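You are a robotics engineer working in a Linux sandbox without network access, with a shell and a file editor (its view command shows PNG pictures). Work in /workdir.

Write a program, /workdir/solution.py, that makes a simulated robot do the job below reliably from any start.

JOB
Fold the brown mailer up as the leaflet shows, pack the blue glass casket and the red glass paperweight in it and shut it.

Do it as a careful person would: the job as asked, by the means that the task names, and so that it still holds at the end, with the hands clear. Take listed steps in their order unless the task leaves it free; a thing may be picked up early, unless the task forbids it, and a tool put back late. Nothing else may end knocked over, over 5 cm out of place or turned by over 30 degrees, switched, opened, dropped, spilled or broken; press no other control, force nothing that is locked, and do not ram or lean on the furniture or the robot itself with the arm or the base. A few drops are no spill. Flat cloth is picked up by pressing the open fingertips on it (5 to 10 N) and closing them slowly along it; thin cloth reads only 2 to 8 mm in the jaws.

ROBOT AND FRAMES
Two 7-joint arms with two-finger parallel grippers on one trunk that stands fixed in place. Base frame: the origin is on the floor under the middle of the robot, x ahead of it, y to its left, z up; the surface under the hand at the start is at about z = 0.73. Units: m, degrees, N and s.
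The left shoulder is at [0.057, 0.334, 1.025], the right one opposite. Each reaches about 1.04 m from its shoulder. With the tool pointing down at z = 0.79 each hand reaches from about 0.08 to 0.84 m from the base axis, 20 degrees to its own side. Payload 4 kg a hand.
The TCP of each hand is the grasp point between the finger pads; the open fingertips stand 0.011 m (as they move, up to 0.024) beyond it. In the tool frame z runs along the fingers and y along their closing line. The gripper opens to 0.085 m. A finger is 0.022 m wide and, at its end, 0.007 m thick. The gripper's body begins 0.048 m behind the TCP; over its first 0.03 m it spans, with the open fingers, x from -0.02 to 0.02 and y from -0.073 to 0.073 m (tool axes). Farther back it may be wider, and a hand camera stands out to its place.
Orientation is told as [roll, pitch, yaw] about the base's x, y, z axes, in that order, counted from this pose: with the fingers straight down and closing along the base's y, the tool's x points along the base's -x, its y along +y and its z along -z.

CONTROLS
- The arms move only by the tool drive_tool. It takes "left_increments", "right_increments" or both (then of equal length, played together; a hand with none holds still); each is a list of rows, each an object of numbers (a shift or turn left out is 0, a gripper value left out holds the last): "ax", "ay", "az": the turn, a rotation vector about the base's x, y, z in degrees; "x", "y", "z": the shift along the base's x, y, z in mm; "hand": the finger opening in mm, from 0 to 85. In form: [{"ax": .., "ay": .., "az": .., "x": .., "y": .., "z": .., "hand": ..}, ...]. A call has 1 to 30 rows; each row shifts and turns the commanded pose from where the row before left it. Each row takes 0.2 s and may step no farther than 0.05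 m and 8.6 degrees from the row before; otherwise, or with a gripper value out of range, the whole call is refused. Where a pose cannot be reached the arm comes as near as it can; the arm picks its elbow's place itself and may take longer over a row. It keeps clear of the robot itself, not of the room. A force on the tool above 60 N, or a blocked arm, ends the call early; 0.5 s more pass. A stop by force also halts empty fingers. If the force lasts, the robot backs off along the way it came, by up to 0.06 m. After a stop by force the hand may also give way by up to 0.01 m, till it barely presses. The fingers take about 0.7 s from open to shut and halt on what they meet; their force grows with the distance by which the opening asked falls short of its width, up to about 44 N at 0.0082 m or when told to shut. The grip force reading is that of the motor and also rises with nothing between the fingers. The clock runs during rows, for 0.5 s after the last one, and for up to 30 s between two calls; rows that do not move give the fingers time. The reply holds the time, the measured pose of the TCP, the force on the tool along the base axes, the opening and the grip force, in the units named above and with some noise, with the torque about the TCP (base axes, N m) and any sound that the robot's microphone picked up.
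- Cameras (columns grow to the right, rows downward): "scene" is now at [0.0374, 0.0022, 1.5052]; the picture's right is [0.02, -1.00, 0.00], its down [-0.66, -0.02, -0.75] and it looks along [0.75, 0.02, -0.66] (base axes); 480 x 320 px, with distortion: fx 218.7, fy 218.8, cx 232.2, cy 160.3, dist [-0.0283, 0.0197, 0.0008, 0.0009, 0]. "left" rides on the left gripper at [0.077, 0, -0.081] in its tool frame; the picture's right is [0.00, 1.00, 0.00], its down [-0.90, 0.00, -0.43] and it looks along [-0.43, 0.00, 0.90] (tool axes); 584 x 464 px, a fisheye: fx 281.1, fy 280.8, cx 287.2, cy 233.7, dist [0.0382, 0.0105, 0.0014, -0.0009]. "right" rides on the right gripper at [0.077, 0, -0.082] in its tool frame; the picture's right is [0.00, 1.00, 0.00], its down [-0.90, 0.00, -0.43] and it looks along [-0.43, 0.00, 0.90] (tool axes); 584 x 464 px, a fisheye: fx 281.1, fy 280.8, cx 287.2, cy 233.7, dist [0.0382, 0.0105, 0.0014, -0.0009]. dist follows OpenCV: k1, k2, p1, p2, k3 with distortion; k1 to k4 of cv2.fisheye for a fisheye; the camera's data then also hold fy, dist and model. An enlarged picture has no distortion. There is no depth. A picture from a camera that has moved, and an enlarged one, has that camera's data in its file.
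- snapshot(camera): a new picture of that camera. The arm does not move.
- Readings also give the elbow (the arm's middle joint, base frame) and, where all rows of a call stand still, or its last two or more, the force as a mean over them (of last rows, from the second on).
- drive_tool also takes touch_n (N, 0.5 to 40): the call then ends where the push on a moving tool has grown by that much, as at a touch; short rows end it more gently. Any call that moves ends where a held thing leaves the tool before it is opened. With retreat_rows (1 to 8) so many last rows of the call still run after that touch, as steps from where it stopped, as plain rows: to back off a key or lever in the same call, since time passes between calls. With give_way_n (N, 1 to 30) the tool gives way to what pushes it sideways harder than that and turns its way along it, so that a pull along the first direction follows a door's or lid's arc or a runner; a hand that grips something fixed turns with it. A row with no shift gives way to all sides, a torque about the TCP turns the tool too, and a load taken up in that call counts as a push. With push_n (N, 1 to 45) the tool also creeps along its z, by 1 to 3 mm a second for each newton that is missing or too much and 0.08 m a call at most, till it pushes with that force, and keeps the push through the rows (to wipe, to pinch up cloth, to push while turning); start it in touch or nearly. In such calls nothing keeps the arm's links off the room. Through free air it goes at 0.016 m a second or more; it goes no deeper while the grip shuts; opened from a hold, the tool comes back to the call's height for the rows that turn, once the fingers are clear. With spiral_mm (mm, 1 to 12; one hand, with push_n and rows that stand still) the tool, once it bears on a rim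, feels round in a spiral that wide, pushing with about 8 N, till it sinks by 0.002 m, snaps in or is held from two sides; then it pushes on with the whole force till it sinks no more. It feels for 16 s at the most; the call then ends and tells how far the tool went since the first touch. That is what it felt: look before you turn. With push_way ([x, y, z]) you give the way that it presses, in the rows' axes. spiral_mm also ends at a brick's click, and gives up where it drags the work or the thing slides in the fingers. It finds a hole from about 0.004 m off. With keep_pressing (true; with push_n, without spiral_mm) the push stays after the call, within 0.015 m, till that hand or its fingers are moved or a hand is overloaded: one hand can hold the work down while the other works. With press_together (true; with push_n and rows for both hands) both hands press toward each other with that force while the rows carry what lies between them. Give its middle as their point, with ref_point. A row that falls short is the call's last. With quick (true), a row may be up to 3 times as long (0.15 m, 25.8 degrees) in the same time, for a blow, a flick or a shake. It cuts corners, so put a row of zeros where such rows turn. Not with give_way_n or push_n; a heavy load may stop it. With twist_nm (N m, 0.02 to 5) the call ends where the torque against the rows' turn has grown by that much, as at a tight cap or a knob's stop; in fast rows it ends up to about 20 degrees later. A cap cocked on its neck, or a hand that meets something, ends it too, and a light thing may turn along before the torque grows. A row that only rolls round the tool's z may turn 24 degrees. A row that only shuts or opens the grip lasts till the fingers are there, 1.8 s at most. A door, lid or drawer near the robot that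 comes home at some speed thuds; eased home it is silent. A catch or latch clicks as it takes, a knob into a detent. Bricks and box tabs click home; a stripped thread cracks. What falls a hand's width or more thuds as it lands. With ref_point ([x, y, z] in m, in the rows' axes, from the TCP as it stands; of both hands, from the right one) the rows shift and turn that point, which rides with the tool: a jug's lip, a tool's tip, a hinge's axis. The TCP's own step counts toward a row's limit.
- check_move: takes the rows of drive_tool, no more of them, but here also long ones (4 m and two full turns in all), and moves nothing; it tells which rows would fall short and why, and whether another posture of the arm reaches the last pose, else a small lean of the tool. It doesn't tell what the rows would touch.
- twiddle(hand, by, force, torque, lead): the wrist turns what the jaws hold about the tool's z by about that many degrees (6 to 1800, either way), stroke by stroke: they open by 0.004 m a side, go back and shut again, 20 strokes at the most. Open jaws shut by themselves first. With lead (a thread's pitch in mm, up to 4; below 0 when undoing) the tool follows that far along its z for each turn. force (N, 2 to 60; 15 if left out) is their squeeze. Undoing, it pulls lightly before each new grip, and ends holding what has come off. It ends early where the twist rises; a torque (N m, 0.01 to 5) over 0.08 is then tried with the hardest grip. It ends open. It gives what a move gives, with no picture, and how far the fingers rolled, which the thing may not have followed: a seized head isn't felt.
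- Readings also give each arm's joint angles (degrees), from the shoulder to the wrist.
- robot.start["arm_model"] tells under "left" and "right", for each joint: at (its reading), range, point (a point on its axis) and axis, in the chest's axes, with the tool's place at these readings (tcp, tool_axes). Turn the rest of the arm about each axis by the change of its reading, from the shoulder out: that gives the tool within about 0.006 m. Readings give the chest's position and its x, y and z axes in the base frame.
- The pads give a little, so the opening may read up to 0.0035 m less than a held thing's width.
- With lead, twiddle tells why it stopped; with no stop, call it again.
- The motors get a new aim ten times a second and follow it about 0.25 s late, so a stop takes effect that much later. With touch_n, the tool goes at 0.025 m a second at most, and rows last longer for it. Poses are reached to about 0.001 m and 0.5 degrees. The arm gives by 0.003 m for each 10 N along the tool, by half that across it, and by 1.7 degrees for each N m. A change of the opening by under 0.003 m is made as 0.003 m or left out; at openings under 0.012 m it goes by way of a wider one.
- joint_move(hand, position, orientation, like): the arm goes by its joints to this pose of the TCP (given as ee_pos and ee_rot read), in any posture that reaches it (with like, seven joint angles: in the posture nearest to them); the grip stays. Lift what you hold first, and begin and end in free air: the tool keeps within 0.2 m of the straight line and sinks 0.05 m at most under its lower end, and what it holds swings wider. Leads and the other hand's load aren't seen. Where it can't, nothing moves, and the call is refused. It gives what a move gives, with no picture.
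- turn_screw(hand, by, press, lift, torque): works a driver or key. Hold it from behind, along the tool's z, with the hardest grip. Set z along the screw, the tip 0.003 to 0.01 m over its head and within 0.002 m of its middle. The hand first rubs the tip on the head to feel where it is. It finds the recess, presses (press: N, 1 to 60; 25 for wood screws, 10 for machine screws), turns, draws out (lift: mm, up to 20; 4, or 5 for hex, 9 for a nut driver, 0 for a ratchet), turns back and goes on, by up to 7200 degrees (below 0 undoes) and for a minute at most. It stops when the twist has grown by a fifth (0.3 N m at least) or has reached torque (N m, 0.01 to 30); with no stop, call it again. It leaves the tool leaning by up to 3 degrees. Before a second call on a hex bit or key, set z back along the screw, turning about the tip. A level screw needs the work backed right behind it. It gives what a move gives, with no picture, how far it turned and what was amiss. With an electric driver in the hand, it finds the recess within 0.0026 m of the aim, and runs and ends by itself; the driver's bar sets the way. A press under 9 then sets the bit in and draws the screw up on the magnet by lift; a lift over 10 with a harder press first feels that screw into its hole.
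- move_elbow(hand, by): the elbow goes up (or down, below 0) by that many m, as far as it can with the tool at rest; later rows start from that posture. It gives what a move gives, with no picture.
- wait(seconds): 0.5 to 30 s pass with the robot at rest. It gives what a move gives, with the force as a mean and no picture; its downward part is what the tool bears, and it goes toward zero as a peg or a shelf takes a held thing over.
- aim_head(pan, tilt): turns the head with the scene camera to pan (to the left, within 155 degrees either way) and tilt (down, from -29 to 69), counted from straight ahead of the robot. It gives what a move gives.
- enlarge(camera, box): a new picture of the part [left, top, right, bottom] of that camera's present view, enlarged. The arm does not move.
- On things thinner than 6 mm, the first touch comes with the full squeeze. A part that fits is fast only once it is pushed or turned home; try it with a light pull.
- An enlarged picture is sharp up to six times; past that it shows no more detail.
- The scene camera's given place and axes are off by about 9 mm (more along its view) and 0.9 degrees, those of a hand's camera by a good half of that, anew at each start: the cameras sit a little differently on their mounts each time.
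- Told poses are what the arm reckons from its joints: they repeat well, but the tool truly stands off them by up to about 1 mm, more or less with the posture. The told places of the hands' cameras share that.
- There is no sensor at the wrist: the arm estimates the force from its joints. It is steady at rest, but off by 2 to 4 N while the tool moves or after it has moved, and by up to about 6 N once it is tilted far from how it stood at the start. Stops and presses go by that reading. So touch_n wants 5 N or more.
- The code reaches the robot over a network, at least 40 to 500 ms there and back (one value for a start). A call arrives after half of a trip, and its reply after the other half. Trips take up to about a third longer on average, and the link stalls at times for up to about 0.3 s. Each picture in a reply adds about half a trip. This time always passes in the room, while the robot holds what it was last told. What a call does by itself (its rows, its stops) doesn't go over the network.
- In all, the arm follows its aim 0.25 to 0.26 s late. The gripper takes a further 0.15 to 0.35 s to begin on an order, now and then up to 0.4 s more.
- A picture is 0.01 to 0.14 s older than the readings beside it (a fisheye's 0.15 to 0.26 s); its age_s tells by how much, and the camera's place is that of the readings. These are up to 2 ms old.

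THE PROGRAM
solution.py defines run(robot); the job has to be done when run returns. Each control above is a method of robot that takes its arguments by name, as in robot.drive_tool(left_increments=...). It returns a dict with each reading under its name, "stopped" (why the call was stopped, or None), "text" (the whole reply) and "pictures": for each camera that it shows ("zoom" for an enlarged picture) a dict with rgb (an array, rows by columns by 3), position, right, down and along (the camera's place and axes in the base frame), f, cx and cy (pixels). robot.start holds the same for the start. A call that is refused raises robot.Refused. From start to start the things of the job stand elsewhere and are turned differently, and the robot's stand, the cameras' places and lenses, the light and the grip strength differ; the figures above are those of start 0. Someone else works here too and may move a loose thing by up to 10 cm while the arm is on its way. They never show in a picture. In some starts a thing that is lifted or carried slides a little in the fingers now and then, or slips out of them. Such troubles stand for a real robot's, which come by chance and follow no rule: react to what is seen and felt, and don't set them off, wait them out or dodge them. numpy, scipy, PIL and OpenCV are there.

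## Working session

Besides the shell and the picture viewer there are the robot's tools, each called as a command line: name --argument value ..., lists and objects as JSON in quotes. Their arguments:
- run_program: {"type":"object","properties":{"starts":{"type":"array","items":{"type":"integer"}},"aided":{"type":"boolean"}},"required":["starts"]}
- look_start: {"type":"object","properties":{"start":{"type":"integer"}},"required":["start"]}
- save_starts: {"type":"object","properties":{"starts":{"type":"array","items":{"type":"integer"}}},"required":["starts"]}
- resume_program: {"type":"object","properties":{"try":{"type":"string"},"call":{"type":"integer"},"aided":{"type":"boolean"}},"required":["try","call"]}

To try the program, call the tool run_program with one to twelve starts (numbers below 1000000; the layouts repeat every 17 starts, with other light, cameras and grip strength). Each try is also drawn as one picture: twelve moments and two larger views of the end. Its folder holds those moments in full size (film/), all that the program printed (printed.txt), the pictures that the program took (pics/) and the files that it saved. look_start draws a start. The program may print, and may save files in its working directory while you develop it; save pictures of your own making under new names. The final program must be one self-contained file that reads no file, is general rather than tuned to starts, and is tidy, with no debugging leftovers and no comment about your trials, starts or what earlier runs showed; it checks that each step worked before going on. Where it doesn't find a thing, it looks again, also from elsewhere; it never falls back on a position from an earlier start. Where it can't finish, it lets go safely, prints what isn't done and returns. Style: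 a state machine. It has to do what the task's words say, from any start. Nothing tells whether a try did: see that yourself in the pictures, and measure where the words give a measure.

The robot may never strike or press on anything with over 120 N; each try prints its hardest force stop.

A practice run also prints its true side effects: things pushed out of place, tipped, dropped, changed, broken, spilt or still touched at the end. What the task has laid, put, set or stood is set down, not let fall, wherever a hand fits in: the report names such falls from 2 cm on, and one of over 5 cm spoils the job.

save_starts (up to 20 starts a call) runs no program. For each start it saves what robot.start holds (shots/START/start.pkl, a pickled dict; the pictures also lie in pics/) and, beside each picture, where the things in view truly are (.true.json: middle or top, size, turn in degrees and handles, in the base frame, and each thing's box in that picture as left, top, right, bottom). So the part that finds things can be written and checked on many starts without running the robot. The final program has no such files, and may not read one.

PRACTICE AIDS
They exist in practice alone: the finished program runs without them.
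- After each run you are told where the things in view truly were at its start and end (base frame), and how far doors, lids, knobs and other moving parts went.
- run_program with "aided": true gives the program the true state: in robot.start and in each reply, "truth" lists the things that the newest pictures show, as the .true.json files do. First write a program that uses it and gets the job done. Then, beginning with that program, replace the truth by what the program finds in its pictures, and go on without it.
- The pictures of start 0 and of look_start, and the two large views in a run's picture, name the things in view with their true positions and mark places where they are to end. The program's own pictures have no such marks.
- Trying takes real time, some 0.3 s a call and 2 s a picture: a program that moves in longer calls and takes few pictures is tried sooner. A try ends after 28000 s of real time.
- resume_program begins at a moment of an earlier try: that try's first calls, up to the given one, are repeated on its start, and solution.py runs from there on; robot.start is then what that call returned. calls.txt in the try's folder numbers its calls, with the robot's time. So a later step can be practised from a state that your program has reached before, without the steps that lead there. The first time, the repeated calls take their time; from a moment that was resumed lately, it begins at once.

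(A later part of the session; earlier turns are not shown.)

```bash
cd /workdir && python3 tmp/sum.py 056
```

```text
056_start17 | last roll the right side in call 518 tr | err p90 [1.5 2.  1.2] max [3.5 2.5 1.7] qmin 0.69 | Not done: roll the right side in, 
   c29 lay the blank square check_square ('the blank does not yet lie square')
   c376 roll the right side in roll_in ('a pose is out of reach')
   c376 roll the right side in check_side_home ('the side wall sprang open')
   c420 roll the right side in roll_in ('a pose is out of reach')
   c420 roll the right side in check_side_home ('the side wall sprang open')
   c468 roll the right side in check_side_home ('the side wall sprang open')
   c518 roll the right side in check_side_home ('the side wall sprang open')
056_start18 | last measure the blank call 213 try 2 g | err p90 [1.7 1.  1. ] max [2.2 1.2 1.1] qmin 0.86 | Not done: lift a wing, raise the b
   SEE 6 check_wing_up:1260 at [542.1 204.6 -87.3] moved [ -0.7 -10.2  -0.3] err [ 1.1 -0.4 -0.3] n=435 q=1.00 wL=2/0
   c68 lift a wing check_wing_up ("the lid's wing stayed down")
   SEE 10 check_wing_up:1260 at [545.7 198.1 -87.6] moved [ -0.8 -11.   -0.5] err [ 0.7 -0.9 -0.6] n=440 q=0.98 wL=4/0
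   c101 lift a wing check_wing_up ("the lid's wing stayed down")
   SEE 14 check_wing_up:1260 at [549.3 189.  -87.8] moved [ -1.  -13.2  -0.4] err [ 1.3 -1.  -0.8] n=465 q=1.00 wL=1/0
   c134 lift a wing check_wing_up ("the lid's wing stayed down")
   SEE 18 check_wing_up:1260 at [552.8 180.8 -88.6] moved [ -1.8 -12.8  -1. ] err [ 0.8 -1.2 -0.6] n=468 q=0.99 wL=4/0
   c167 lift a wing check_wing_up ('the blank has been moved')
056_start20 | last raise the front wall call 223 try  | err p90 [1.3 1.6 0.6] max [1.8 1.9 0.7] qmin 0.9 | Not done: raise the front wall, se
   c128 raise the front wall raise_front ('stopped in row 7 (right hand): the force on the tool passed its limit at 60 N (the readings are from after the stop
   c128 raise the front wall check_front_up ('the front wall stayed down')
   c158 raise the front wall raise_front ('stopped in row 7 (right hand): the force on the tool passed its limit at 60 N (the readings are from after the stop
   c158 raise the front wall check_front_up ('the front wall stayed down')
   c189 raise the front wall check_front_up ('the front wall stayed down')
   c223 raise the front wall raise_front ('stopped in row 6 (right hand): the force on the tool passed its limit at 60 N (the readings are from after the stop
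   c223 raise the front wall check_front_up ('the front wall stayed down')
056_start21 | last shut the lid call 609 try 1 | err p90 [1.6 1.  0.8] max [2.7 1.4 1. ] qmin 0.79 | The mailer is folded, packed and s
   c102 raise the front wall check_front_up ('the front wall stayed down')
056_start22 | last shut the lid call 578 try 1 | err p90 [1.3 1.3 0.7] max [1.8 1.9 1. ] qmin 0.81 | The mailer is folded, packed and s
056_start25 | last roll the right side in call 503 tr | err p90 [0.9 1.5 1. ] max [2.6 2.7 1.5] qmin 0.63 | Not done: roll the right side in, 
   c358 roll the right side in roll_in ('a pose is out of reach')
   c358 roll the right side in check_side_home ('the side wall sprang open')
   c401 roll the right side in check_side_home ('the side wall sprang open')
   c452 roll the right side in check_side_home ('the side wall sprang open')
   c503 roll the right side in check_side_home ('the side wall sprang open')
056_start27 | last shut the lid call 583 try 1 | err p90 [0.8 1.  0.4] max [3.  1.4 1. ] qmin 0.77 | The mailer is folded, packed and s
056_start28 | last roll the left side in call 616 try | err p90 [1.  2.2 0.6] max [2.6 3.1 1. ] qmin 0.77 | Not done: roll the left side in, d
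   c31 lay the blank square check_square ('the blank does not yet lie square')
   c44 lay the blank square check_square ('the blank does not yet lie square')
   c57 lay the blank square check_square ('the blank does not yet lie square')
   c70 lay the blank square check_square ('the blank does not yet lie square')
   c83 lay the blank square check_square ('the blank does not yet lie square')
   c96 lay the blank square check_square ('the blank does not yet lie square')
   c478 roll the left side in check_side_home ('the side wall sprang open')
   c518 roll the left side in check_side_home ('the side wall sprang open')
056_start29 | last shut the lid call 657 try 1 | err p90 [1.1 1.  0.6] max [3.5 2.  1.8] qmin 0.81 | The mailer is folded, packed and s
   c30 lay the blank square check_square ('the blank does not yet lie square')
   c43 lay the blank square check_square ('the blank does not yet lie square')
   c56 lay the blank square check_square ('the blank does not yet lie square')
   c69 lay the blank square check_square ('the blank does not yet lie square')
   c82 lay the blank square check_square ('the blank does not yet lie square')
   c95 lay the blank square check_square ('the blank does not yet lie square')
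056_start30 | last lift a wing call 180 try 4 | err p90 [1.9 0.7 0.4] max [2.1 1.1 0.6] qmin 0.9 | Not done: lift a wing, raise the b
   c67 lift a wing check_wing_up ("the lid's wing stayed down")
   SEE 9 check_wing_up:1260 at [549.9 202.3 -84.4] moved [-0.9 -9.2 -0.1] err [-2.1  0.3 -0.4] n=450 q=1.00 wL=2/0
   c100 lift a wing check_wing_up ("the lid's wing stayed down")
   SEE 12 check_wing_up:1260 at [556.  197.  -84.6] moved [-0.6 -9.9 -0.4] err [-2.   0.   0.4] n=472 q=0.97 wL=6/0
   c133 lift a wing check_wing_up ('the blank has been moved')
   SEE 18 check_wing_up:1260 at [537.7 204.5 -86.6] moved [ -1.3 -11.9  -0.6] err [-1.3 -0.5 -0.6] n=425 q=0.98 wL=5/0
   c180 lift a wing check_wing_up ("the lid's wing stayed down")
056_start32 | last raise the front wall call 230 try  | err p90 [1.3 0.9 0.4] max [1.9 1.2 0.5] qmin 0.9 | Not done: raise the front wall, se
   c129 raise the front wall check_front_up ('the front wall stayed down')
   c162 raise the front wall check_front_up ('the front wall stayed down')
   c196 raise the front wall check_front_up ('the front wall stayed down')
   c230 raise the front wall check_front_up ('the front wall stayed down')
056_start33 | last shut the lid call 678 try 1 | err p90 [2.3 1.2 0.5] max [5.2 2.1 1.7] qmin 0.64 | The mailer is folded, packed and s
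   c29 lay the blank square check_square ('the blank does not yet lie square')
   c42 lay the blank square check_square ('the blank does not yet lie square')
   c155 raise the front wall check_front_up ('the front wall stayed down')
```

```bash
cd /workdir && wc -l src/*.py && cat src/f_job.py
```

```text
  175 src/a_base.py
  187 src/b_view.py
  280 src/c_rig.py
  279 src/d_eyes.py
  143 src/e_poses.py
  650 src/f_job.py
   17 src/geo.py
   62 src/mock.py
   38 src/scan.py
  110 src/z_dev.py
 1941 total

# ---------------------------------------------------------------- the job

class Job:
    """The steps of the job, each with the check that follows it."""

    def __init__(self, robot):
        self.rig = Rig(robot)
        self.eyes = Eyes(self.rig)
        self.layout = None
        self.holder = None
        self.taken_from = None
        self.repeats = 0

    # -- moves that several steps share

    def hold(self, side, at, axes, brace, opening=0, height=130, via=(0, 0), force=26):
        """Pin a panel to the table with one hand, leaning a little against the push that is to come."""
        rig = self.rig
        spot = Pose(np.r_[at, corner_drop(axes)], axes, opening)
        if self.holder is None:
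            self.approach(side, spot.moved(*via, height))
            rig.move(side, [spot.moved(*via, height), spot.moved(*np.multiply(via, .3), 70), spot.moved(0, 0, 30),
                            spot.moved(0, 0, 6)], 45)
            self.holder = side
            rig.press(side, force, 8)
        rig.press(side, force, 6, (rig.force(side)[:2] - brace) / 1.3)
        require(rig.pose(side).tip[2] < spot.tip[2] + 9, "the holding hand did not come down on the panel")

    def unhold(self):
        rig, side, self.holder = self.rig, self.holder, None
        rig.stop_pressing(side)
        rig.move(side, [rig.pose(side).backed(100)], 45)
        self.step_aside(side)

    def step_aside(self, side):
        axes = mirrored(side, leaning(0, 10, [1, 0, 0]))
        self.rig.fly(side, Pose(np.array([side * 240, -50, 160.0]), axes, self.rig.asked[side]))

    def approach(self, side, pose, *loose):
        """Go to a pose near the mailer and look once more from there, also at the named folds."""
        rig = self.rig
        for _ in range(3):
            rig.fly(side, pose)
            before = rig.frame.place
            self.eyes.settle(self.eyes.views(side), loose)
            rig.sync(side)
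            if distance(rig.frame.place, before) < 22:
                return
            require(self.holder is None, "the mailer is not under the holding hand")
        raise Setback("the mailer keeps moving")

    def view_from_left_hand(self):
        """A picture straight down into the mailer; the hand then leaves the head's view free."""
        rig = self.rig
        above = Pose(np.array([-20, -70, 215.0]), leaning(-90, 10, [0, 1, 0]), rig.asked[LEFT])
        rig.rise(LEFT, 215)
        rig.fly(LEFT, above)
        view = self.eyes.hand_view(LEFT)
        rig.fly(LEFT, above.moved(-280, 0, 0))
        return view

    def inspect(self, spans, *views):
        return self.eyes.measure([*views, self.view_from_left_hand(), self.eyes.close_up()], spans)

    def pry(self, side, flap, bite=9):
        """Get under a flap's edge in two rounds and lift it to 45 degrees."""
        rig, length, bite = self.rig, flap.length, bite + 2 * self.repeats
        self.approach(side, flap.nose(length + 10, 130, 10))
        rig.move(side, [flap.nose(length + 10, 20, 10), flap.nose(length + 10, -1, 10)], 40)
        rig.move(side, [flap.nose(length - 1, -1, 10)]
                 + [flap.at(angle, bite, 0, 10) for angle in (0, 2, 5, 9, 14, 20, 27, 35)], 8)
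        rig.move(side, [flap.nose(length + 8, length * .55, 10), flap.nose(length + 8, 0)], 15)
        rig.move(side, [flap.nose(length - 2, 0)] + [flap.at(angle, 6, 10) for angle in (9, 14, 20, 27, 35, 45)], 8)

    def grab_wall(self, side):
        pose = wall_pinch(side, 36)
        self.approach(side, pose.backed(110))
        self.rig.move(side, [pose.backed(40), pose] + [pose.opened(0)] * 5, 25)
        require(4 < self.rig.width(side) < 14, "the side wall is not between the fingers")

    def release_wall(self, side):
        pose = wall_pinch(side, 36)
        self.rig.move(side, [pose] * 4 + [pose.backed(60), pose.backed(90).moved(side * 50, 0, 0)], 35)
        self.step_aside(side)

    def withdraw(self):
        """Set down what is carried, let go of the card and take both hands away, the holding one last."""
        rig = self.rig

        def let_go(side):
            if side == self.holder:
                self.holder = None
                rig.stop_pressing(side)
            elif side == RIGHT and self.taken_from is not None:
                self.put_back()
            elif rig.width(side) > rig.asked[side] + 2:
                rig.move(side, [rig.pose(side).opened(min(85, rig.width(side) + 22))] * 4)

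        def back_off(side):
            if rig.pose(side).tip[2] < 190:
                rig.move(side, [rig.pose(side).backed(80)], 25)

        def go_home(side):
            rig.rise(side)
            rig.home(side)

        for side in sorted(HAND, key=lambda side: side == self.holder):
            for action in (let_go, back_off, go_home):
                try:
                    rig.sync(side)
                    action(side)
                except Setback as setback:
                    print(f"while withdrawing: {setback}")

    # -- finding the blank and laying it square

    def survey(self):
        for side in HAND:
            self.rig.home(side)
        self.layout = None
        self.eyes.find_mailer()
        self.eyes.calibrate()
        self.layout = Layout(self.eyes.wide, self.rig.frame)

    def check_survey(self):
        require(self.layout is not None, "the flat mailer has not been measured")

    def lay_square(self):
        """Push the blank toward a good place with a fingertip in each of two opposite notches of its outline."""
        rig, start = self.rig, self.rig.frame.place
        if self.layout.suits(start, 15):
            return
        way = [place for place in self.layout.way(start) if distance(place, start) < 180]

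        def stroke(corner):
            """How many places of the way the hands can serve from these notches, and how nearly abreast."""
            slants = [abs(wrap(np.degrees(np.arctan2(*(about_z(yaw) @ [148 * corner[0], 69 * corner[1], 0])[:2]))))
                      for _, _, yaw in way]
            count = int(np.argmax(np.r_[slants, 180] > 68))
            return count, -max(slants[:count], default=0)

        corner = np.array(max(((u, v) for u in (-1, 1) for v in (-1, 1)), key=stroke))
        count = stroke(corner)[0]
        middle = way[count // 2]

        def cage(side, place, height, gap=7):
            outward = np.degrees(np.arctan2(*(middle[:2] - SHOULDER[side][:2])[::-1]))
            tip, axes = corner_cage(place, -side * corner, side, 90 * round((outward - middle[2]) / 90), gap)
            return Pose(rig.frame.from_world(tip + UP * height), rig.frame.axes.T @ axes)

        rig.fly_both({side: cage(side, start, 130) for side in HAND})
        self.eyes.track(LEFT, RIGHT)
        if distance(rig.frame.place, start) < 25:
            shift = rig.frame.place - start
            way = [place + shift * (1 - i / len(way)) for i, place in enumerate(way[:count])]
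            rig.sync(*HAND)
            rig.move_both({side: [cage(side, way[0], z) for z in (40, 12)] for side in HAND}, 40)
            rig.sync(*HAND)
            rig.move_both({side: [cage(side, way[0], 0)] * 3 for side in HAND}, 6)
            rig.move_both({side: [cage(side, place, 0, 2.5) for place in way + way[-1:]] for side in HAND}, 10)
            rig.move_both({side: [cage(side, way[-1], z) for z in (2, 10, 30, 200)] for side in HAND}, 45)
            rig.frame = Frame(*way[-1])
        for side in HAND:
            rig.home(side)

    def check_square(self):
        self.eyes.track()
        require(self.layout.suits(self.rig.frame.place, max(15, 5 * self.repeats - 10)),
                "the blank does not yet lie square")

    def measure_blank(self):
        """Correct the cameras once more if the blank now lies far from where that was done."""
        if distance(self.rig.frame.place, self.eyes.calibrated_at) > 50:
            self.eyes.calibrate()

    def check_measured(self):
        self.eyes.track()
        require(self.layout.suits(self.rig.frame.place, 50), "the blank has been moved", "lay the blank square")
        require(self.eyes.calibrated_at.any(), "the cameras are not corrected")

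    # -- front and back walls

    def lift_wing(self):
        """Stand the lid's left wing up a little, as a handle for raising the back wall."""
        rig, flap = self.rig, Flap((-77, 190), (-1, 0), 58, 1)
        self.hold(RIGHT, (25, 188), leaning(-40, 28, [.6, .8, 0]), (4, 0))
        self.pry(LEFT, flap)
        rig.move(LEFT, [flap.at(55, 5, 10), flap.at(62, 4, 11)], 8)
        rig.wait(4)
        rig.move(LEFT, [flap.at(50, 2, 10), flap.at(35, -4, 5), flap.nose(70, 70), flap.nose(150, 130)], 20)
        self.eyes.angles["wingL"] = 34
        self.unhold()

    def check_wing_up(self):
        wing = self.inspect({"wingL": (0, 60)})["wingL"]
        require(self.layout.suits(self.rig.frame.place, 50), "the blank has been moved", "lay the blank square")
        require(wing > 23, "the lid's wing stayed down")

    def raise_back(self):
        rig, angles = self.rig, self.eyes.angles
        back, wing = angles.get("back", 0), angles["wingL"]

        def swing(angle):
            return wing_pinch(angle, np.interp(angle, [25, 95], [wing, wing - 10]), 33, 0)

        self.hold(RIGHT, (5, -15), leaning(-45, 27, [-.5, -1, 0]), (0, -2), height=90)
        self.approach(LEFT, wing_pinch(back, 35, 110, 34).moved(0, 0, 30))
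        rig.move(LEFT, [wing_pinch(back, wing, out, opening) for out, opening in ((75, 34), (50, 34), (35, 22))], 15)
        rig.move(LEFT, [swing(back)] * 5)
        require(rig.width(LEFT) > 1, "the lid's wing is not between the fingers")
        rig.move(LEFT, [swing(angle) for angle in np.linspace(back, 96, 20)], 15)
        rig.wait(3)
        rig.move(LEFT, [swing(angle) for angle in (85, 75, 65, 54)] + [swing(54).opened(34)] * 4
                 + [swing(52).opened(34).backed(57)])
        self.eyes.angles.update(back=45, wingL=wing - 4)
        self.step_aside(LEFT)
        self.unhold()

    def check_back_up(self):
        angles = self.inspect({"back": (0, 80), "wingL": (0, 60)})
        require(angles["back"] > 38, "the back wall stayed down", None if angles["wingL"] > 20 else "lift a wing")

    def raise_front(self):
        rig, flap = self.rig, Flap((-42, -56.5), (0, -1), 68, -1)
        self.hold(RIGHT, (18, 16), leaning(-15, 25, [0, 1, 0]), (0, 9), height=110, via=(70, -30), force=30)
        self.pry(LEFT, flap, 17)
        rig.move(LEFT, [flap.at(55, 5, 10), flap.at(65, 5, 11), flap.at(77, 5, 13), flap.at(90, 0, 16)], 8)
        rig.wait(2)
        rig.move(LEFT, [flap.at(75, 0, 16), flap.at(55, 0, 14), flap.nose(55, 100),
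                        flap.nose(55, 130).moved(-170, 0, 0)], 25)
        self.eyes.angles["front"], self.holder = 46, None
        rig.stop_pressing(RIGHT)
        rig.move(RIGHT, [rig.pose(RIGHT)._replace(tip=np.array(tip)) for tip in ((60, 0, 110), (250, -20, 150))], 40)

    def check_front_up(self):
        require(self.inspect({"front": (0, 80)}, self.eyes.hand_view(LEFT))["front"] > 38, "the front wall stayed down")

    def hold_right_flap(self, brace):
        self.hold(RIGHT, (165, 0), leaning(0, 25, [1, 0, 0]), brace, opening=66, height=110)

    def set_back(self):
        """Bend the back wall far over, so that it springs back to upright."""
        rig, start = self.rig, behind_back_wall(36)
        self.hold_right_flap((0, -2))
        self.approach(LEFT, start.moved(-120, -10, 50))
        rig.move(LEFT, [start.moved(-110, 0, 25), start.moved(-60, 0, 0), start, behind_back_wall(50)], 25)
        rig.move(LEFT, [behind_back_wall(angle) for angle in np.linspace(55, 160 + 4 * self.repeats, 22)], 15)
        rig.wait(6)
        rig.move(LEFT, [behind_back_wall(angle) for angle in (135, 120, 105, 90, 75)])
        rig.move(LEFT, [behind_back_wall(75).moved(-110, 5, 30)], 40)
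        self.eyes.angles.update({"back": 87, "back earL": -13, "back earR": -13})

    def check_back_set(self):
        angles = self.eyes.measure(self.eyes.views(LEFT), {"back": (40, 110), "wingL": (0, 50)})
        require(angles["back"] > 81, "the back wall does not stand")

    def flatten_wing(self):
        rig = self.rig
        self.hold_right_flap((0, -2))
        self.approach(LEFT, wing_pinch(87, 32, 100, 44), "back", "wingL")
        back, wing = self.eyes.angles["back"], self.eyes.angles["wingL"]
        rig.move(LEFT, [wing_pinch(back, wing, out, 44) for out in (60, 35)] + [wing_pinch(back, wing, 35, 0)] * 5, 15)
        rig.move(LEFT, [wing_pinch(back, angle, 35, 0) for angle in np.linspace(wing, -10 - 4 * self.repeats, 5)], 8)
        rig.wait(4)
        flat = wing_pinch(back, 0, 35, 34)
        rig.move(LEFT, [flat.opened(0)] + [flat] * 4 + [flat.backed(55)])
        self.eyes.angles["wingL"] = 2
        self.step_aside(LEFT)

    def check_wing_flat(self):
        require(self.inspect({"wingL": (-20, 50)})["wingL"] < 14, "the lid's wing is still bent")

    def set_front(self):
        rig, flap = self.rig, Flap((30, -56.5), (0, -1), 68, -1)

        def over(angle):
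            return flap.at(angle, 0, 16, np.interp(angle, [90, 140], [0, -16]))

        self.hold_right_flap((0, 2))
        self.approach(LEFT, flap.nose(70, 130).moved(-100, 0, 0))
        rig.move(LEFT, [flap.nose(70, 110), flap.nose(66, 30)], 40)
        rig.move(LEFT, [over(angle) for angle in (66, 78, 90, 96, 108, 120, 135, 147, 158 + 4 * self.repeats)], 10)
        rig.wait(6)
        rig.move(LEFT, [over(angle) for angle in (135, 120, 105, 90, 75)] + [flap.nose(35, 90)], 12)
        self.eyes.angles.update({"front": 87, "front earL": -13, "front earR": -13})
        self.unhold()

    def check_front_set(self):
        require(self.inspect({"front": (40, 110)})["front"] > 81, "the front wall does not stand")

    # -- ears and side walls

    def hold_inside(self, side, brace):
        self.hold(side, (0, -4), mirrored(side, leaning(-2, 25, [*cos_sin(-15), 0])), brace, via=(side * 10, -8))

    def fold_ears(self, side):
        rig = self.rig
        self.hold_inside(-side, (-side * 2, 0))
        for end in (BACK, FRONT):
            start = behind_ear(side, end, -22).moved(0, end * 8, 0)
            self.approach(side, start.moved(side * 55, 0, 70))
            rig.move(side, [start.moved(side * 45, 0, 15), start, behind_ear(side, end, -15)], 30)
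            rig.move(side, [behind_ear(side, end, angle) for angle in range(0, 151, 15)], 10)
            rig.wait(4)
            clear = behind_ear(side, end, 90).moved(side * 18, 0, 0)
            rig.move(side, [behind_ear(side, end, angle) for angle in (135, 120, 105, 90)]
                     + [clear, clear.moved(side * 75, 0, 20)], 25)
            self.eyes.angles.update({ear(side, end): 85, WALL[end]: 80})
        self.step_aside(side)
        self.unhold()
< truncated lines 323-368 >
...wn")

    def crease_top(self, side):
        """Break the crease between the outer wall and its top, which the inner wall cannot lever over."""
        rig = self.rig
        self.hold_inside(-side, (-side * 4, 0))
        self.approach(side, on_ridge(side, 52, 10, 60, -30))
        rig.move(side, [on_ridge(side, *stage) for stage in ((52, 10, 60, -6), (70, 10, 58, 0), (90, 12, 55, 0))], 8)
        stiffness = 1 if side == RIGHT else 1.3
        stages = (90, 30, 45, 7), (89.5, 50, 30, 11), (88.5, 75, 10, 14), (88, 95, -7, 18)
        rig.move(side, [on_ridge(side, outer, top, lean, (depth + 2 * self.repeats) / stiffness)
                        for outer, top, lean, depth in stages for _ in range(3)], 4, turn=4)
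        rig.wait(4)
        pose = on_ridge(side, 88, 90, -4, 0)
        rig.move(side, [pose, pose.moved(side * 8, 0, 25), pose.moved(side * 35, 0, 75)], 15)
        self.eyes.angles.update(side_folds(side, 52, 53, 24))
        rig.clicks = 0

    def check_crease(self, side):
        require(self.side_bends(side)[1] > 58, "the side wall's top is not creased")

    def roll_in(self, side):
        """Take the side between the open fingers and close them, which rolls the inner wall down inside."""
        rig = self.rig
        self.hold_inside(-side, (-side * 4, 0))
        start = astride_side(side, 50, 38, 15, 45, 30, 64).moved(side * 8, 0, 0)
        self.approach(side, start.moved(side * 25, 0, 20))
        path = [astride_side(side, *folds, 45, 30, 64).moved(side * 4, 0, 0)
                for folds in ((60, 48, 22), (70, 52, 25), (80, 56, 28))]
        rig.move(side, [start] + path + [astride_side(side, 90, 60, 30, 45, 30, 64)], 10)
        stages = [(70, 35, 43, 25), (78, 42, 42, 20), (85, 50, 42, 15), (90, 58, 42, 10), (90, 68, 42, 6),
                  (85, 80, 38, 3), (80, 92, 33, 1)]
        for group in (stages[:3], stages[3:5], stages[5:]):
            rig.move(side, [astride_side(side, 90, *stage) for stage in group for _ in range(3)], 6)
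        shut = astride_side(side, 90, 90, 90, 28, 0).opened(7)  # a light pinch, which lets the tabs drop
        for lift in (0, 4, 8):
            rig.move(side, [shut.moved(0, 0, lift)] * 5, 6)
            if rig.width(side) < 11.5:
                break
        for depth in (14, 20, 28):
            if rig.clicks < 2:
                rig.move(side, [shut.moved(0, 0, -depth)] * 3, 4)
        shut = shut.moved(0, 0, -12)
        rig.move(side, [shut] + [shut.opened(14)] * 4)
        rig.move(side, [shut.opened(26)] * 4 + [shut.opened(26).backed(70)])
        self.eyes.angles.update(side_folds(side, 90, 92, 88))
        self.seat_tabs(side)
        rig.move(side, [rig.pose(side).moved(side * 90, 10, 90)], 40)
        rig.home(side)
        self.unhold()

    def seat_tabs(self, side):
        """Press on the rolled wall's top until its tabs click into the base."""
        rig = self.rig
        ridge = Pose(np.array([side * 83, 4, 72.0]), about_u(22) @ about_v(-side * 5) @ tool_axes(DOWN, [0, 1, 0]))
        rig.move(side, [ridge.moved(0, 0, 30)] * 4)
        for force in (24, 32):
            rig.move(side, [ridge.moved(0, 0, 12)], 15)
            rig.sync(side)
            rig.move(side, [ridge.moved(0, 0, -.6 * force)] * 2, 3, touch_n=force)
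            rig.move(side, [ridge.moved(0, 0, 30)], 10)
            rig.sync(side)
            if rig.clicks >= 2:
                break

    def check_side_home(self, side):
        outer = "outer" + SUFFIX[side]
        if self.inspect({outer: (42, 90)})[outer] < 82:
            self.eyes.angles.update(side_folds(side, self.eyes.angles[outer], 58, 60))
            raise Setback("the side wall sprang open")
        require(self.rig.clicks >= 2, "the inner wall's tabs did not click home")
        self.eyes.angles.update({**side_folds(side, 90, 92, 88), **{ear(side, end): 90 for end in WALL}})

    # -- packing

    def draw_near(self):
        """Slide the box to where both arms reach it well."""
        rig = self.rig
        self.eyes.angles.update(ERECTED)
        self.grab_wall(RIGHT)
        rig.frame = Frame(*self.layout.packing_place())
        rig.move(RIGHT, [wall_pinch(RIGHT, 0)], 12, turn=3)
        self.release_wall(RIGHT)

    def check_near(self):
        self.inspect({})
        require(distance(self.rig.frame.place, self.layout.packing_place()) < 25, "the box did not slide along")

    def pick_up(self, thing):
        """Take the thing across its width. Gives how far the hand leans about the fingers' closing line."""
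        rig = self.rig
        top, yaw = self.eyes.locate_thing(thing)
        tip = top - UP * (thing.height - 10)

        def grip(yaw):
            needed = reaching(RIGHT, tip + UP * 60) @ about_z(yaw)[:, 1]
            lean = float(np.clip(np.degrees(np.arcsin(needed)), 8, 25))
            axes = about_z(yaw) @ about_u(lean) @ tool_axes(DOWN, [0, -1, 0])
            tcp = tip - axes[:, 2] * tip_length(thing.width)
            joints = rig.arms[RIGHT].solve(HOME_JOINTS[RIGHT], tcp + UP * 60, axes)
            short = np.linalg.norm(rig.arms[RIGHT].forward(joints)[0] - tcp - UP * 60)
            return abs(wrap(joints[6])) + 20 * short, lean, rig.pose_of(tcp, axes, thing.width)

        _, lean, pose = min(grip(yaw), grip(yaw + 180), key=lambda choice: choice[0])
        ready = pose.opened(thing.width + 16 if self.repeats % 3 == 2 else 85)
        rig.fly(RIGHT, ready.moved(0, 0, 60))
        score, seen, _ = fit_thing(self.eyes.hand_view(RIGHT), thing, top)
        require(score > .08 and np.linalg.norm(seen - top) < 9, f"the {thing.name} has moved")
        rig.sync(RIGHT)
        rig.move(RIGHT, [ready.moved(0, 0, 35)], 25)
        blocked = rig.move(RIGHT, [ready.moved(0, 0, 2)], 10, touch_n=10)
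        require(not blocked, f"the fingers do not pass beside the {thing.name}")
        rig.move(RIGHT, [pose.opened(thing.width + 6)] * 3 + [pose.opened(thing.width - 12)] * 4)
        require(abs(rig.width(RIGHT) - thing.width) < 6, f"the {thing.name} is not between the fingers")
        self.taken_from = thing, pose.opened(thing.width - 12)
        return lean

    def still_holding(self):
        return abs(self.rig.width(RIGHT) - self.taken_from[0].width) < 6

    def set_down(self, pose):
        """Lower the carried thing until it stands, and open the fingers just clear of it."""
        rig, thing = self.rig, self.taken_from[0]
        rig.move(RIGHT, [pose.moved(0, 0, 20), pose.moved(0, 0, -3)], 8, carrying=True, touch_n=9)
        rig.sync(RIGHT)
        require(rig.pose(RIGHT).tip[2] < pose.tip[2] + 18, f"the {thing.name} does not go down")
        self.taken_from = None
        free = rig.pose(RIGHT).opened(thing.width + 6)
        rig.move(RIGHT, [free] * 5)
        rig.move(RIGHT, [free.backed(30), free.backed(100)], 25)

    def put_back(self):
        rig, pose = self.rig, self.taken_from[1]
        if self.still_holding():
            rig.rise(RIGHT, 130)
            rig.fly(RIGHT, pose.moved(0, 0, 100), carrying=True)
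            self.set_down(pose)
        self.taken_from = None

    def pack(self, thing):
        """Carry the thing low to the box and set it down inside, tilted so that the hand clears the side wall."""
        rig, side = self.rig, np.sign(thing.berth)
        lean = self.pick_up(thing)
        held, tipped = self.taken_from[1], about_v(-side * thing.tilt)
        half = side * thing.width / 2
        goal = Pose(np.array([thing.berth - half, 4, 3.5]) + tipped @ [half, 0, 10],
                    tipped @ about_u(lean) @ tool_axes(DOWN, [0, -1, 0]), held.opening)

        rig.move(RIGHT, [held.moved(0, 0, 45)], 15, carrying=True)
        rig.fly(RIGHT, goal._replace(tip=np.array([185, -40, 70.0])), carrying=True)
        self.eyes.track(RIGHT)
        rig.sync(RIGHT)
        over = goal.moved(-side * 8, -4, 88)
        rig.move(RIGHT, [over._replace(tip=np.array([u, -30, 108.0])) for u in (160, 70)] + [over], 30, carrying=True)
        require(self.still_holding(), f"the {thing.name} slipped out")
        self.set_down(goal)
        rig.move(RIGHT, [rig.pose(RIGHT)._replace(tip=np.array([230, -70, 150.0]))], 35)

    def check_packed(self, thing):
        view = self.view_from_left_hand()
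        self.eyes.settle([view, self.eyes.close_up()])
        frame = self.rig.frame
        berth = np.array([thing.berth, 4, CARD_THICKNESS + thing.height])
        score, top, yaw = fit_thing(view, thing, frame.to_world(berth))
        off, askew = frame.from_world(top) - berth, abs(wrap(2 * (yaw - frame.place[2]))) / 2
        require(score > .05 and abs(off[:2]).max() < 16 and askew < 20, f"the {thing.name} is not in its place")

    # -- the lid

    def fold_tuck(self):
        rig = self.rig
        rig.rise(RIGHT, 150)
        rig.fly(RIGHT, Pose(np.array([280, 0, 260.0]), leaning(0, 30, [0, 1, 0])))
        self.grab_wall(LEFT)
        start = self.eyes.angles.get("tuck", 0)
        self.approach(RIGHT, tuck_pinch(start, 40).backed(110))
        rig.move(RIGHT, [tuck_pinch(start, 40).backed(40), tuck_pinch(start, 40)] + [tuck_pinch(start, 0)] * 5, 25)
        rig.move(RIGHT, [tuck_pinch(angle, 0) for angle in np.linspace(start, 98, 20)])
        rig.wait(3)
        rig.move(RIGHT, [tuck_pinch(angle, 0) for angle in (88, 78, 68, 60)] + [tuck_pinch(60, 34)] * 4
                 + [tuck_pinch(60, 34).backed(70)])
        self.eyes.angles["tuck"] = 55
        self.release_wall(LEFT)

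    def check_tuck(self):
        require(self.eyes.measure(self.eyes.views(RIGHT), {"tuck": (0, 90)})["tuck"] > 40, "the tuck is not folded")

    def fold_wing(self, side):
        rig, start = self.rig, behind_wing(side, -5).moved(0, 10, 0)
        self.grab_wall(-side)
        self.approach(side, start.moved(side * 70, 0, 20))
        rig.move(side, [start], 30)
        rig.move(side, [behind_wing(side, angle) for angle in np.linspace(0, 156 + 4 * self.repeats, 17)], 10)
        rig.wait(4)
        clear = behind_wing(side, 90).moved(side * 18, 0, 0)
        rig.move(side, [behind_wing(side, angle) for angle in (135, 120, 105, 90)]
                 + [clear, clear.moved(side * 75, 0, 20)], 25)
        self.eyes.angles["wing" + SUFFIX[side]] = 90
        self.release_wall(-side)
        self.step_aside(side)

    def check_wing_in(self, side):
        wing = "wing" + SUFFIX[side]
        require(self.inspect({wing: (0, 104)})[wing] > 80, "the lid's wing still stands out")

    def shut_lid(self):
        """Hold the tuck in with one finger and lead the lid down with the other."""
        rig, lid = self.rig, self.eyes.angles.get("lid", 0)
        fresh = lid < 12
        if fresh:
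            self.grab_wall(RIGHT)
        start = astride_lid(lid, self.eyes.angles["tuck"] - 4, 70).moved(0, 8, 0)
        rig.rise(LEFT, 280)
        self.approach(LEFT, start.moved(0, 0, 50))
        rig.move(LEFT, [start, astride_lid(lid, 72, 66), astride_lid(lid, 85, 62),
                        astride_lid(min(lid, 44), 100, 52), astride_lid(min(lid, 42), 108)], 8)
        if fresh:
            rig.move(LEFT, [astride_lid(angle, 108) for angle in (4, 8, 12)], 5)
            self.release_wall(RIGHT)
        rig.move(LEFT, [astride_lid(angle, 112) for angle in range(20, 41, 5) if angle > lid], 5)
        for tuck in (116, 121, 126):
            rig.move(LEFT, [astride_lid(45, tuck)] * 4, 5)
            blocked = rig.move(LEFT, [astride_lid(angle, tuck) for angle in (50, 55, 60, 64, 67)], 5, touch_n=12)
            if not blocked:
                break
        require(not blocked, "the tuck does not pass inside the front wall")
        rig.move(LEFT, [astride_lid(70, 113), astride_lid(73, 111)], 5)
        rig.move(LEFT, [on_lid(73, 8, 48)] * 3 + [on_lid(73)] * 3, 5)
        rig.move(LEFT, [on_lid(angle) for angle in (76, 80, 85, 90, 93, 96)], 5)
        rig.wait(5)
        rig.move(LEFT, [on_lid(90).moved(0, 0, 60)], 8)
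        self.eyes.angles.update(lid=90, tuck=90)

    def check_shut(self):
        if self.inspect({"lid": (2, 94)})["lid"] < 85:
            self.inspect({"tuck": (40, 100), "lid": (2, 94)})
            raise Setback("the lid did not stay shut")


# ---------------------------------------------------------------- the state machine

State = namedtuple("State", "step check subject tries", defaults=[(), 4])
STATES = {
    "find the mailer": State(Job.survey, Job.check_survey),
    "lay the blank square": State(Job.lay_square, Job.check_square, tries=12),
    "measure the blank": State(Job.measure_blank, Job.check_measured),
    "lift a wing": State(Job.lift_wing, Job.check_wing_up),
    "raise the back wall": State(Job.raise_back, Job.check_back_up),
    "raise the front wall": State(Job.raise_front, Job.check_front_up),
    "set the back wall": State(Job.set_back, Job.check_back_set),
    "flatten the wing": State(Job.flatten_wing, Job.check_wing_flat),
    "set the front wall": State(Job.set_front, Job.check_front_set),
    "fold the left ears": State(Job.fold_ears, Job.check_ears, (LEFT,)),
    "fold the right ears": State(Job.fold_ears, Job.check_ears, (RIGHT,)),
    "square the walls": State(Job.square_walls, Job.check_walls),
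    "lift the right side": State(Job.lift_side, Job.check_side_up, (RIGHT,)),
    "crease the right side": State(Job.crease_top, Job.check_crease, (RIGHT,)),
    "roll the right side in": State(Job.roll_in, Job.check_side_home, (RIGHT,)),
    "lift the left side": State(Job.lift_side, Job.check_side_up, (LEFT,)),
    "crease the left side": State(Job.crease_top, Job.check_crease, (LEFT,)),
    "roll the left side in": State(Job.roll_in, Job.check_side_home, (LEFT,)),
    "draw the box near": State(Job.draw_near, Job.check_near),
    "pack the casket": State(Job.pack, Job.check_packed, (CASKET,), 7),
    "pack the paperweight": State(Job.pack, Job.check_packed, (PAPERWEIGHT,), 7),
    "fold the tuck": State(Job.fold_tuck, Job.check_tuck),
    "fold the right wing": State(Job.fold_wing, Job.check_wing_in, (RIGHT,)),
    "fold the left wing": State(Job.fold_wing, Job.check_wing_in, (LEFT,)),
    "shut the lid": State(Job.shut_lid, Job.check_shut),
}


def attempt(job, name, action):
    """Do a state's step or its check. Gives the setback, if there was one, once the hands are withdrawn."""
    try:
        action(job, *STATES[name].subject)
    except Setback as setback:
        print(f"{name}: {setback}")
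        job.withdraw()
        return setback
    return None


def run(robot):
    job, names, entered = Job(robot), list(STATES), Counter()
    following = dict(zip(names, names[1:]))
    name = names[0]
    while name and entered[name] < STATES[name].tries:
        job.repeats = entered[name]
        entered[name] += 1
        attempt(job, name, STATES[name].step)
        setback = attempt(job, name, STATES[name].check)
        name = (setback.back_to or name) if setback else following.get(name)
    job.withdraw()
    print("Not done: " + ", ".join(names[names.index(name):]) if name else "The mailer is folded, packed and shut.")
```

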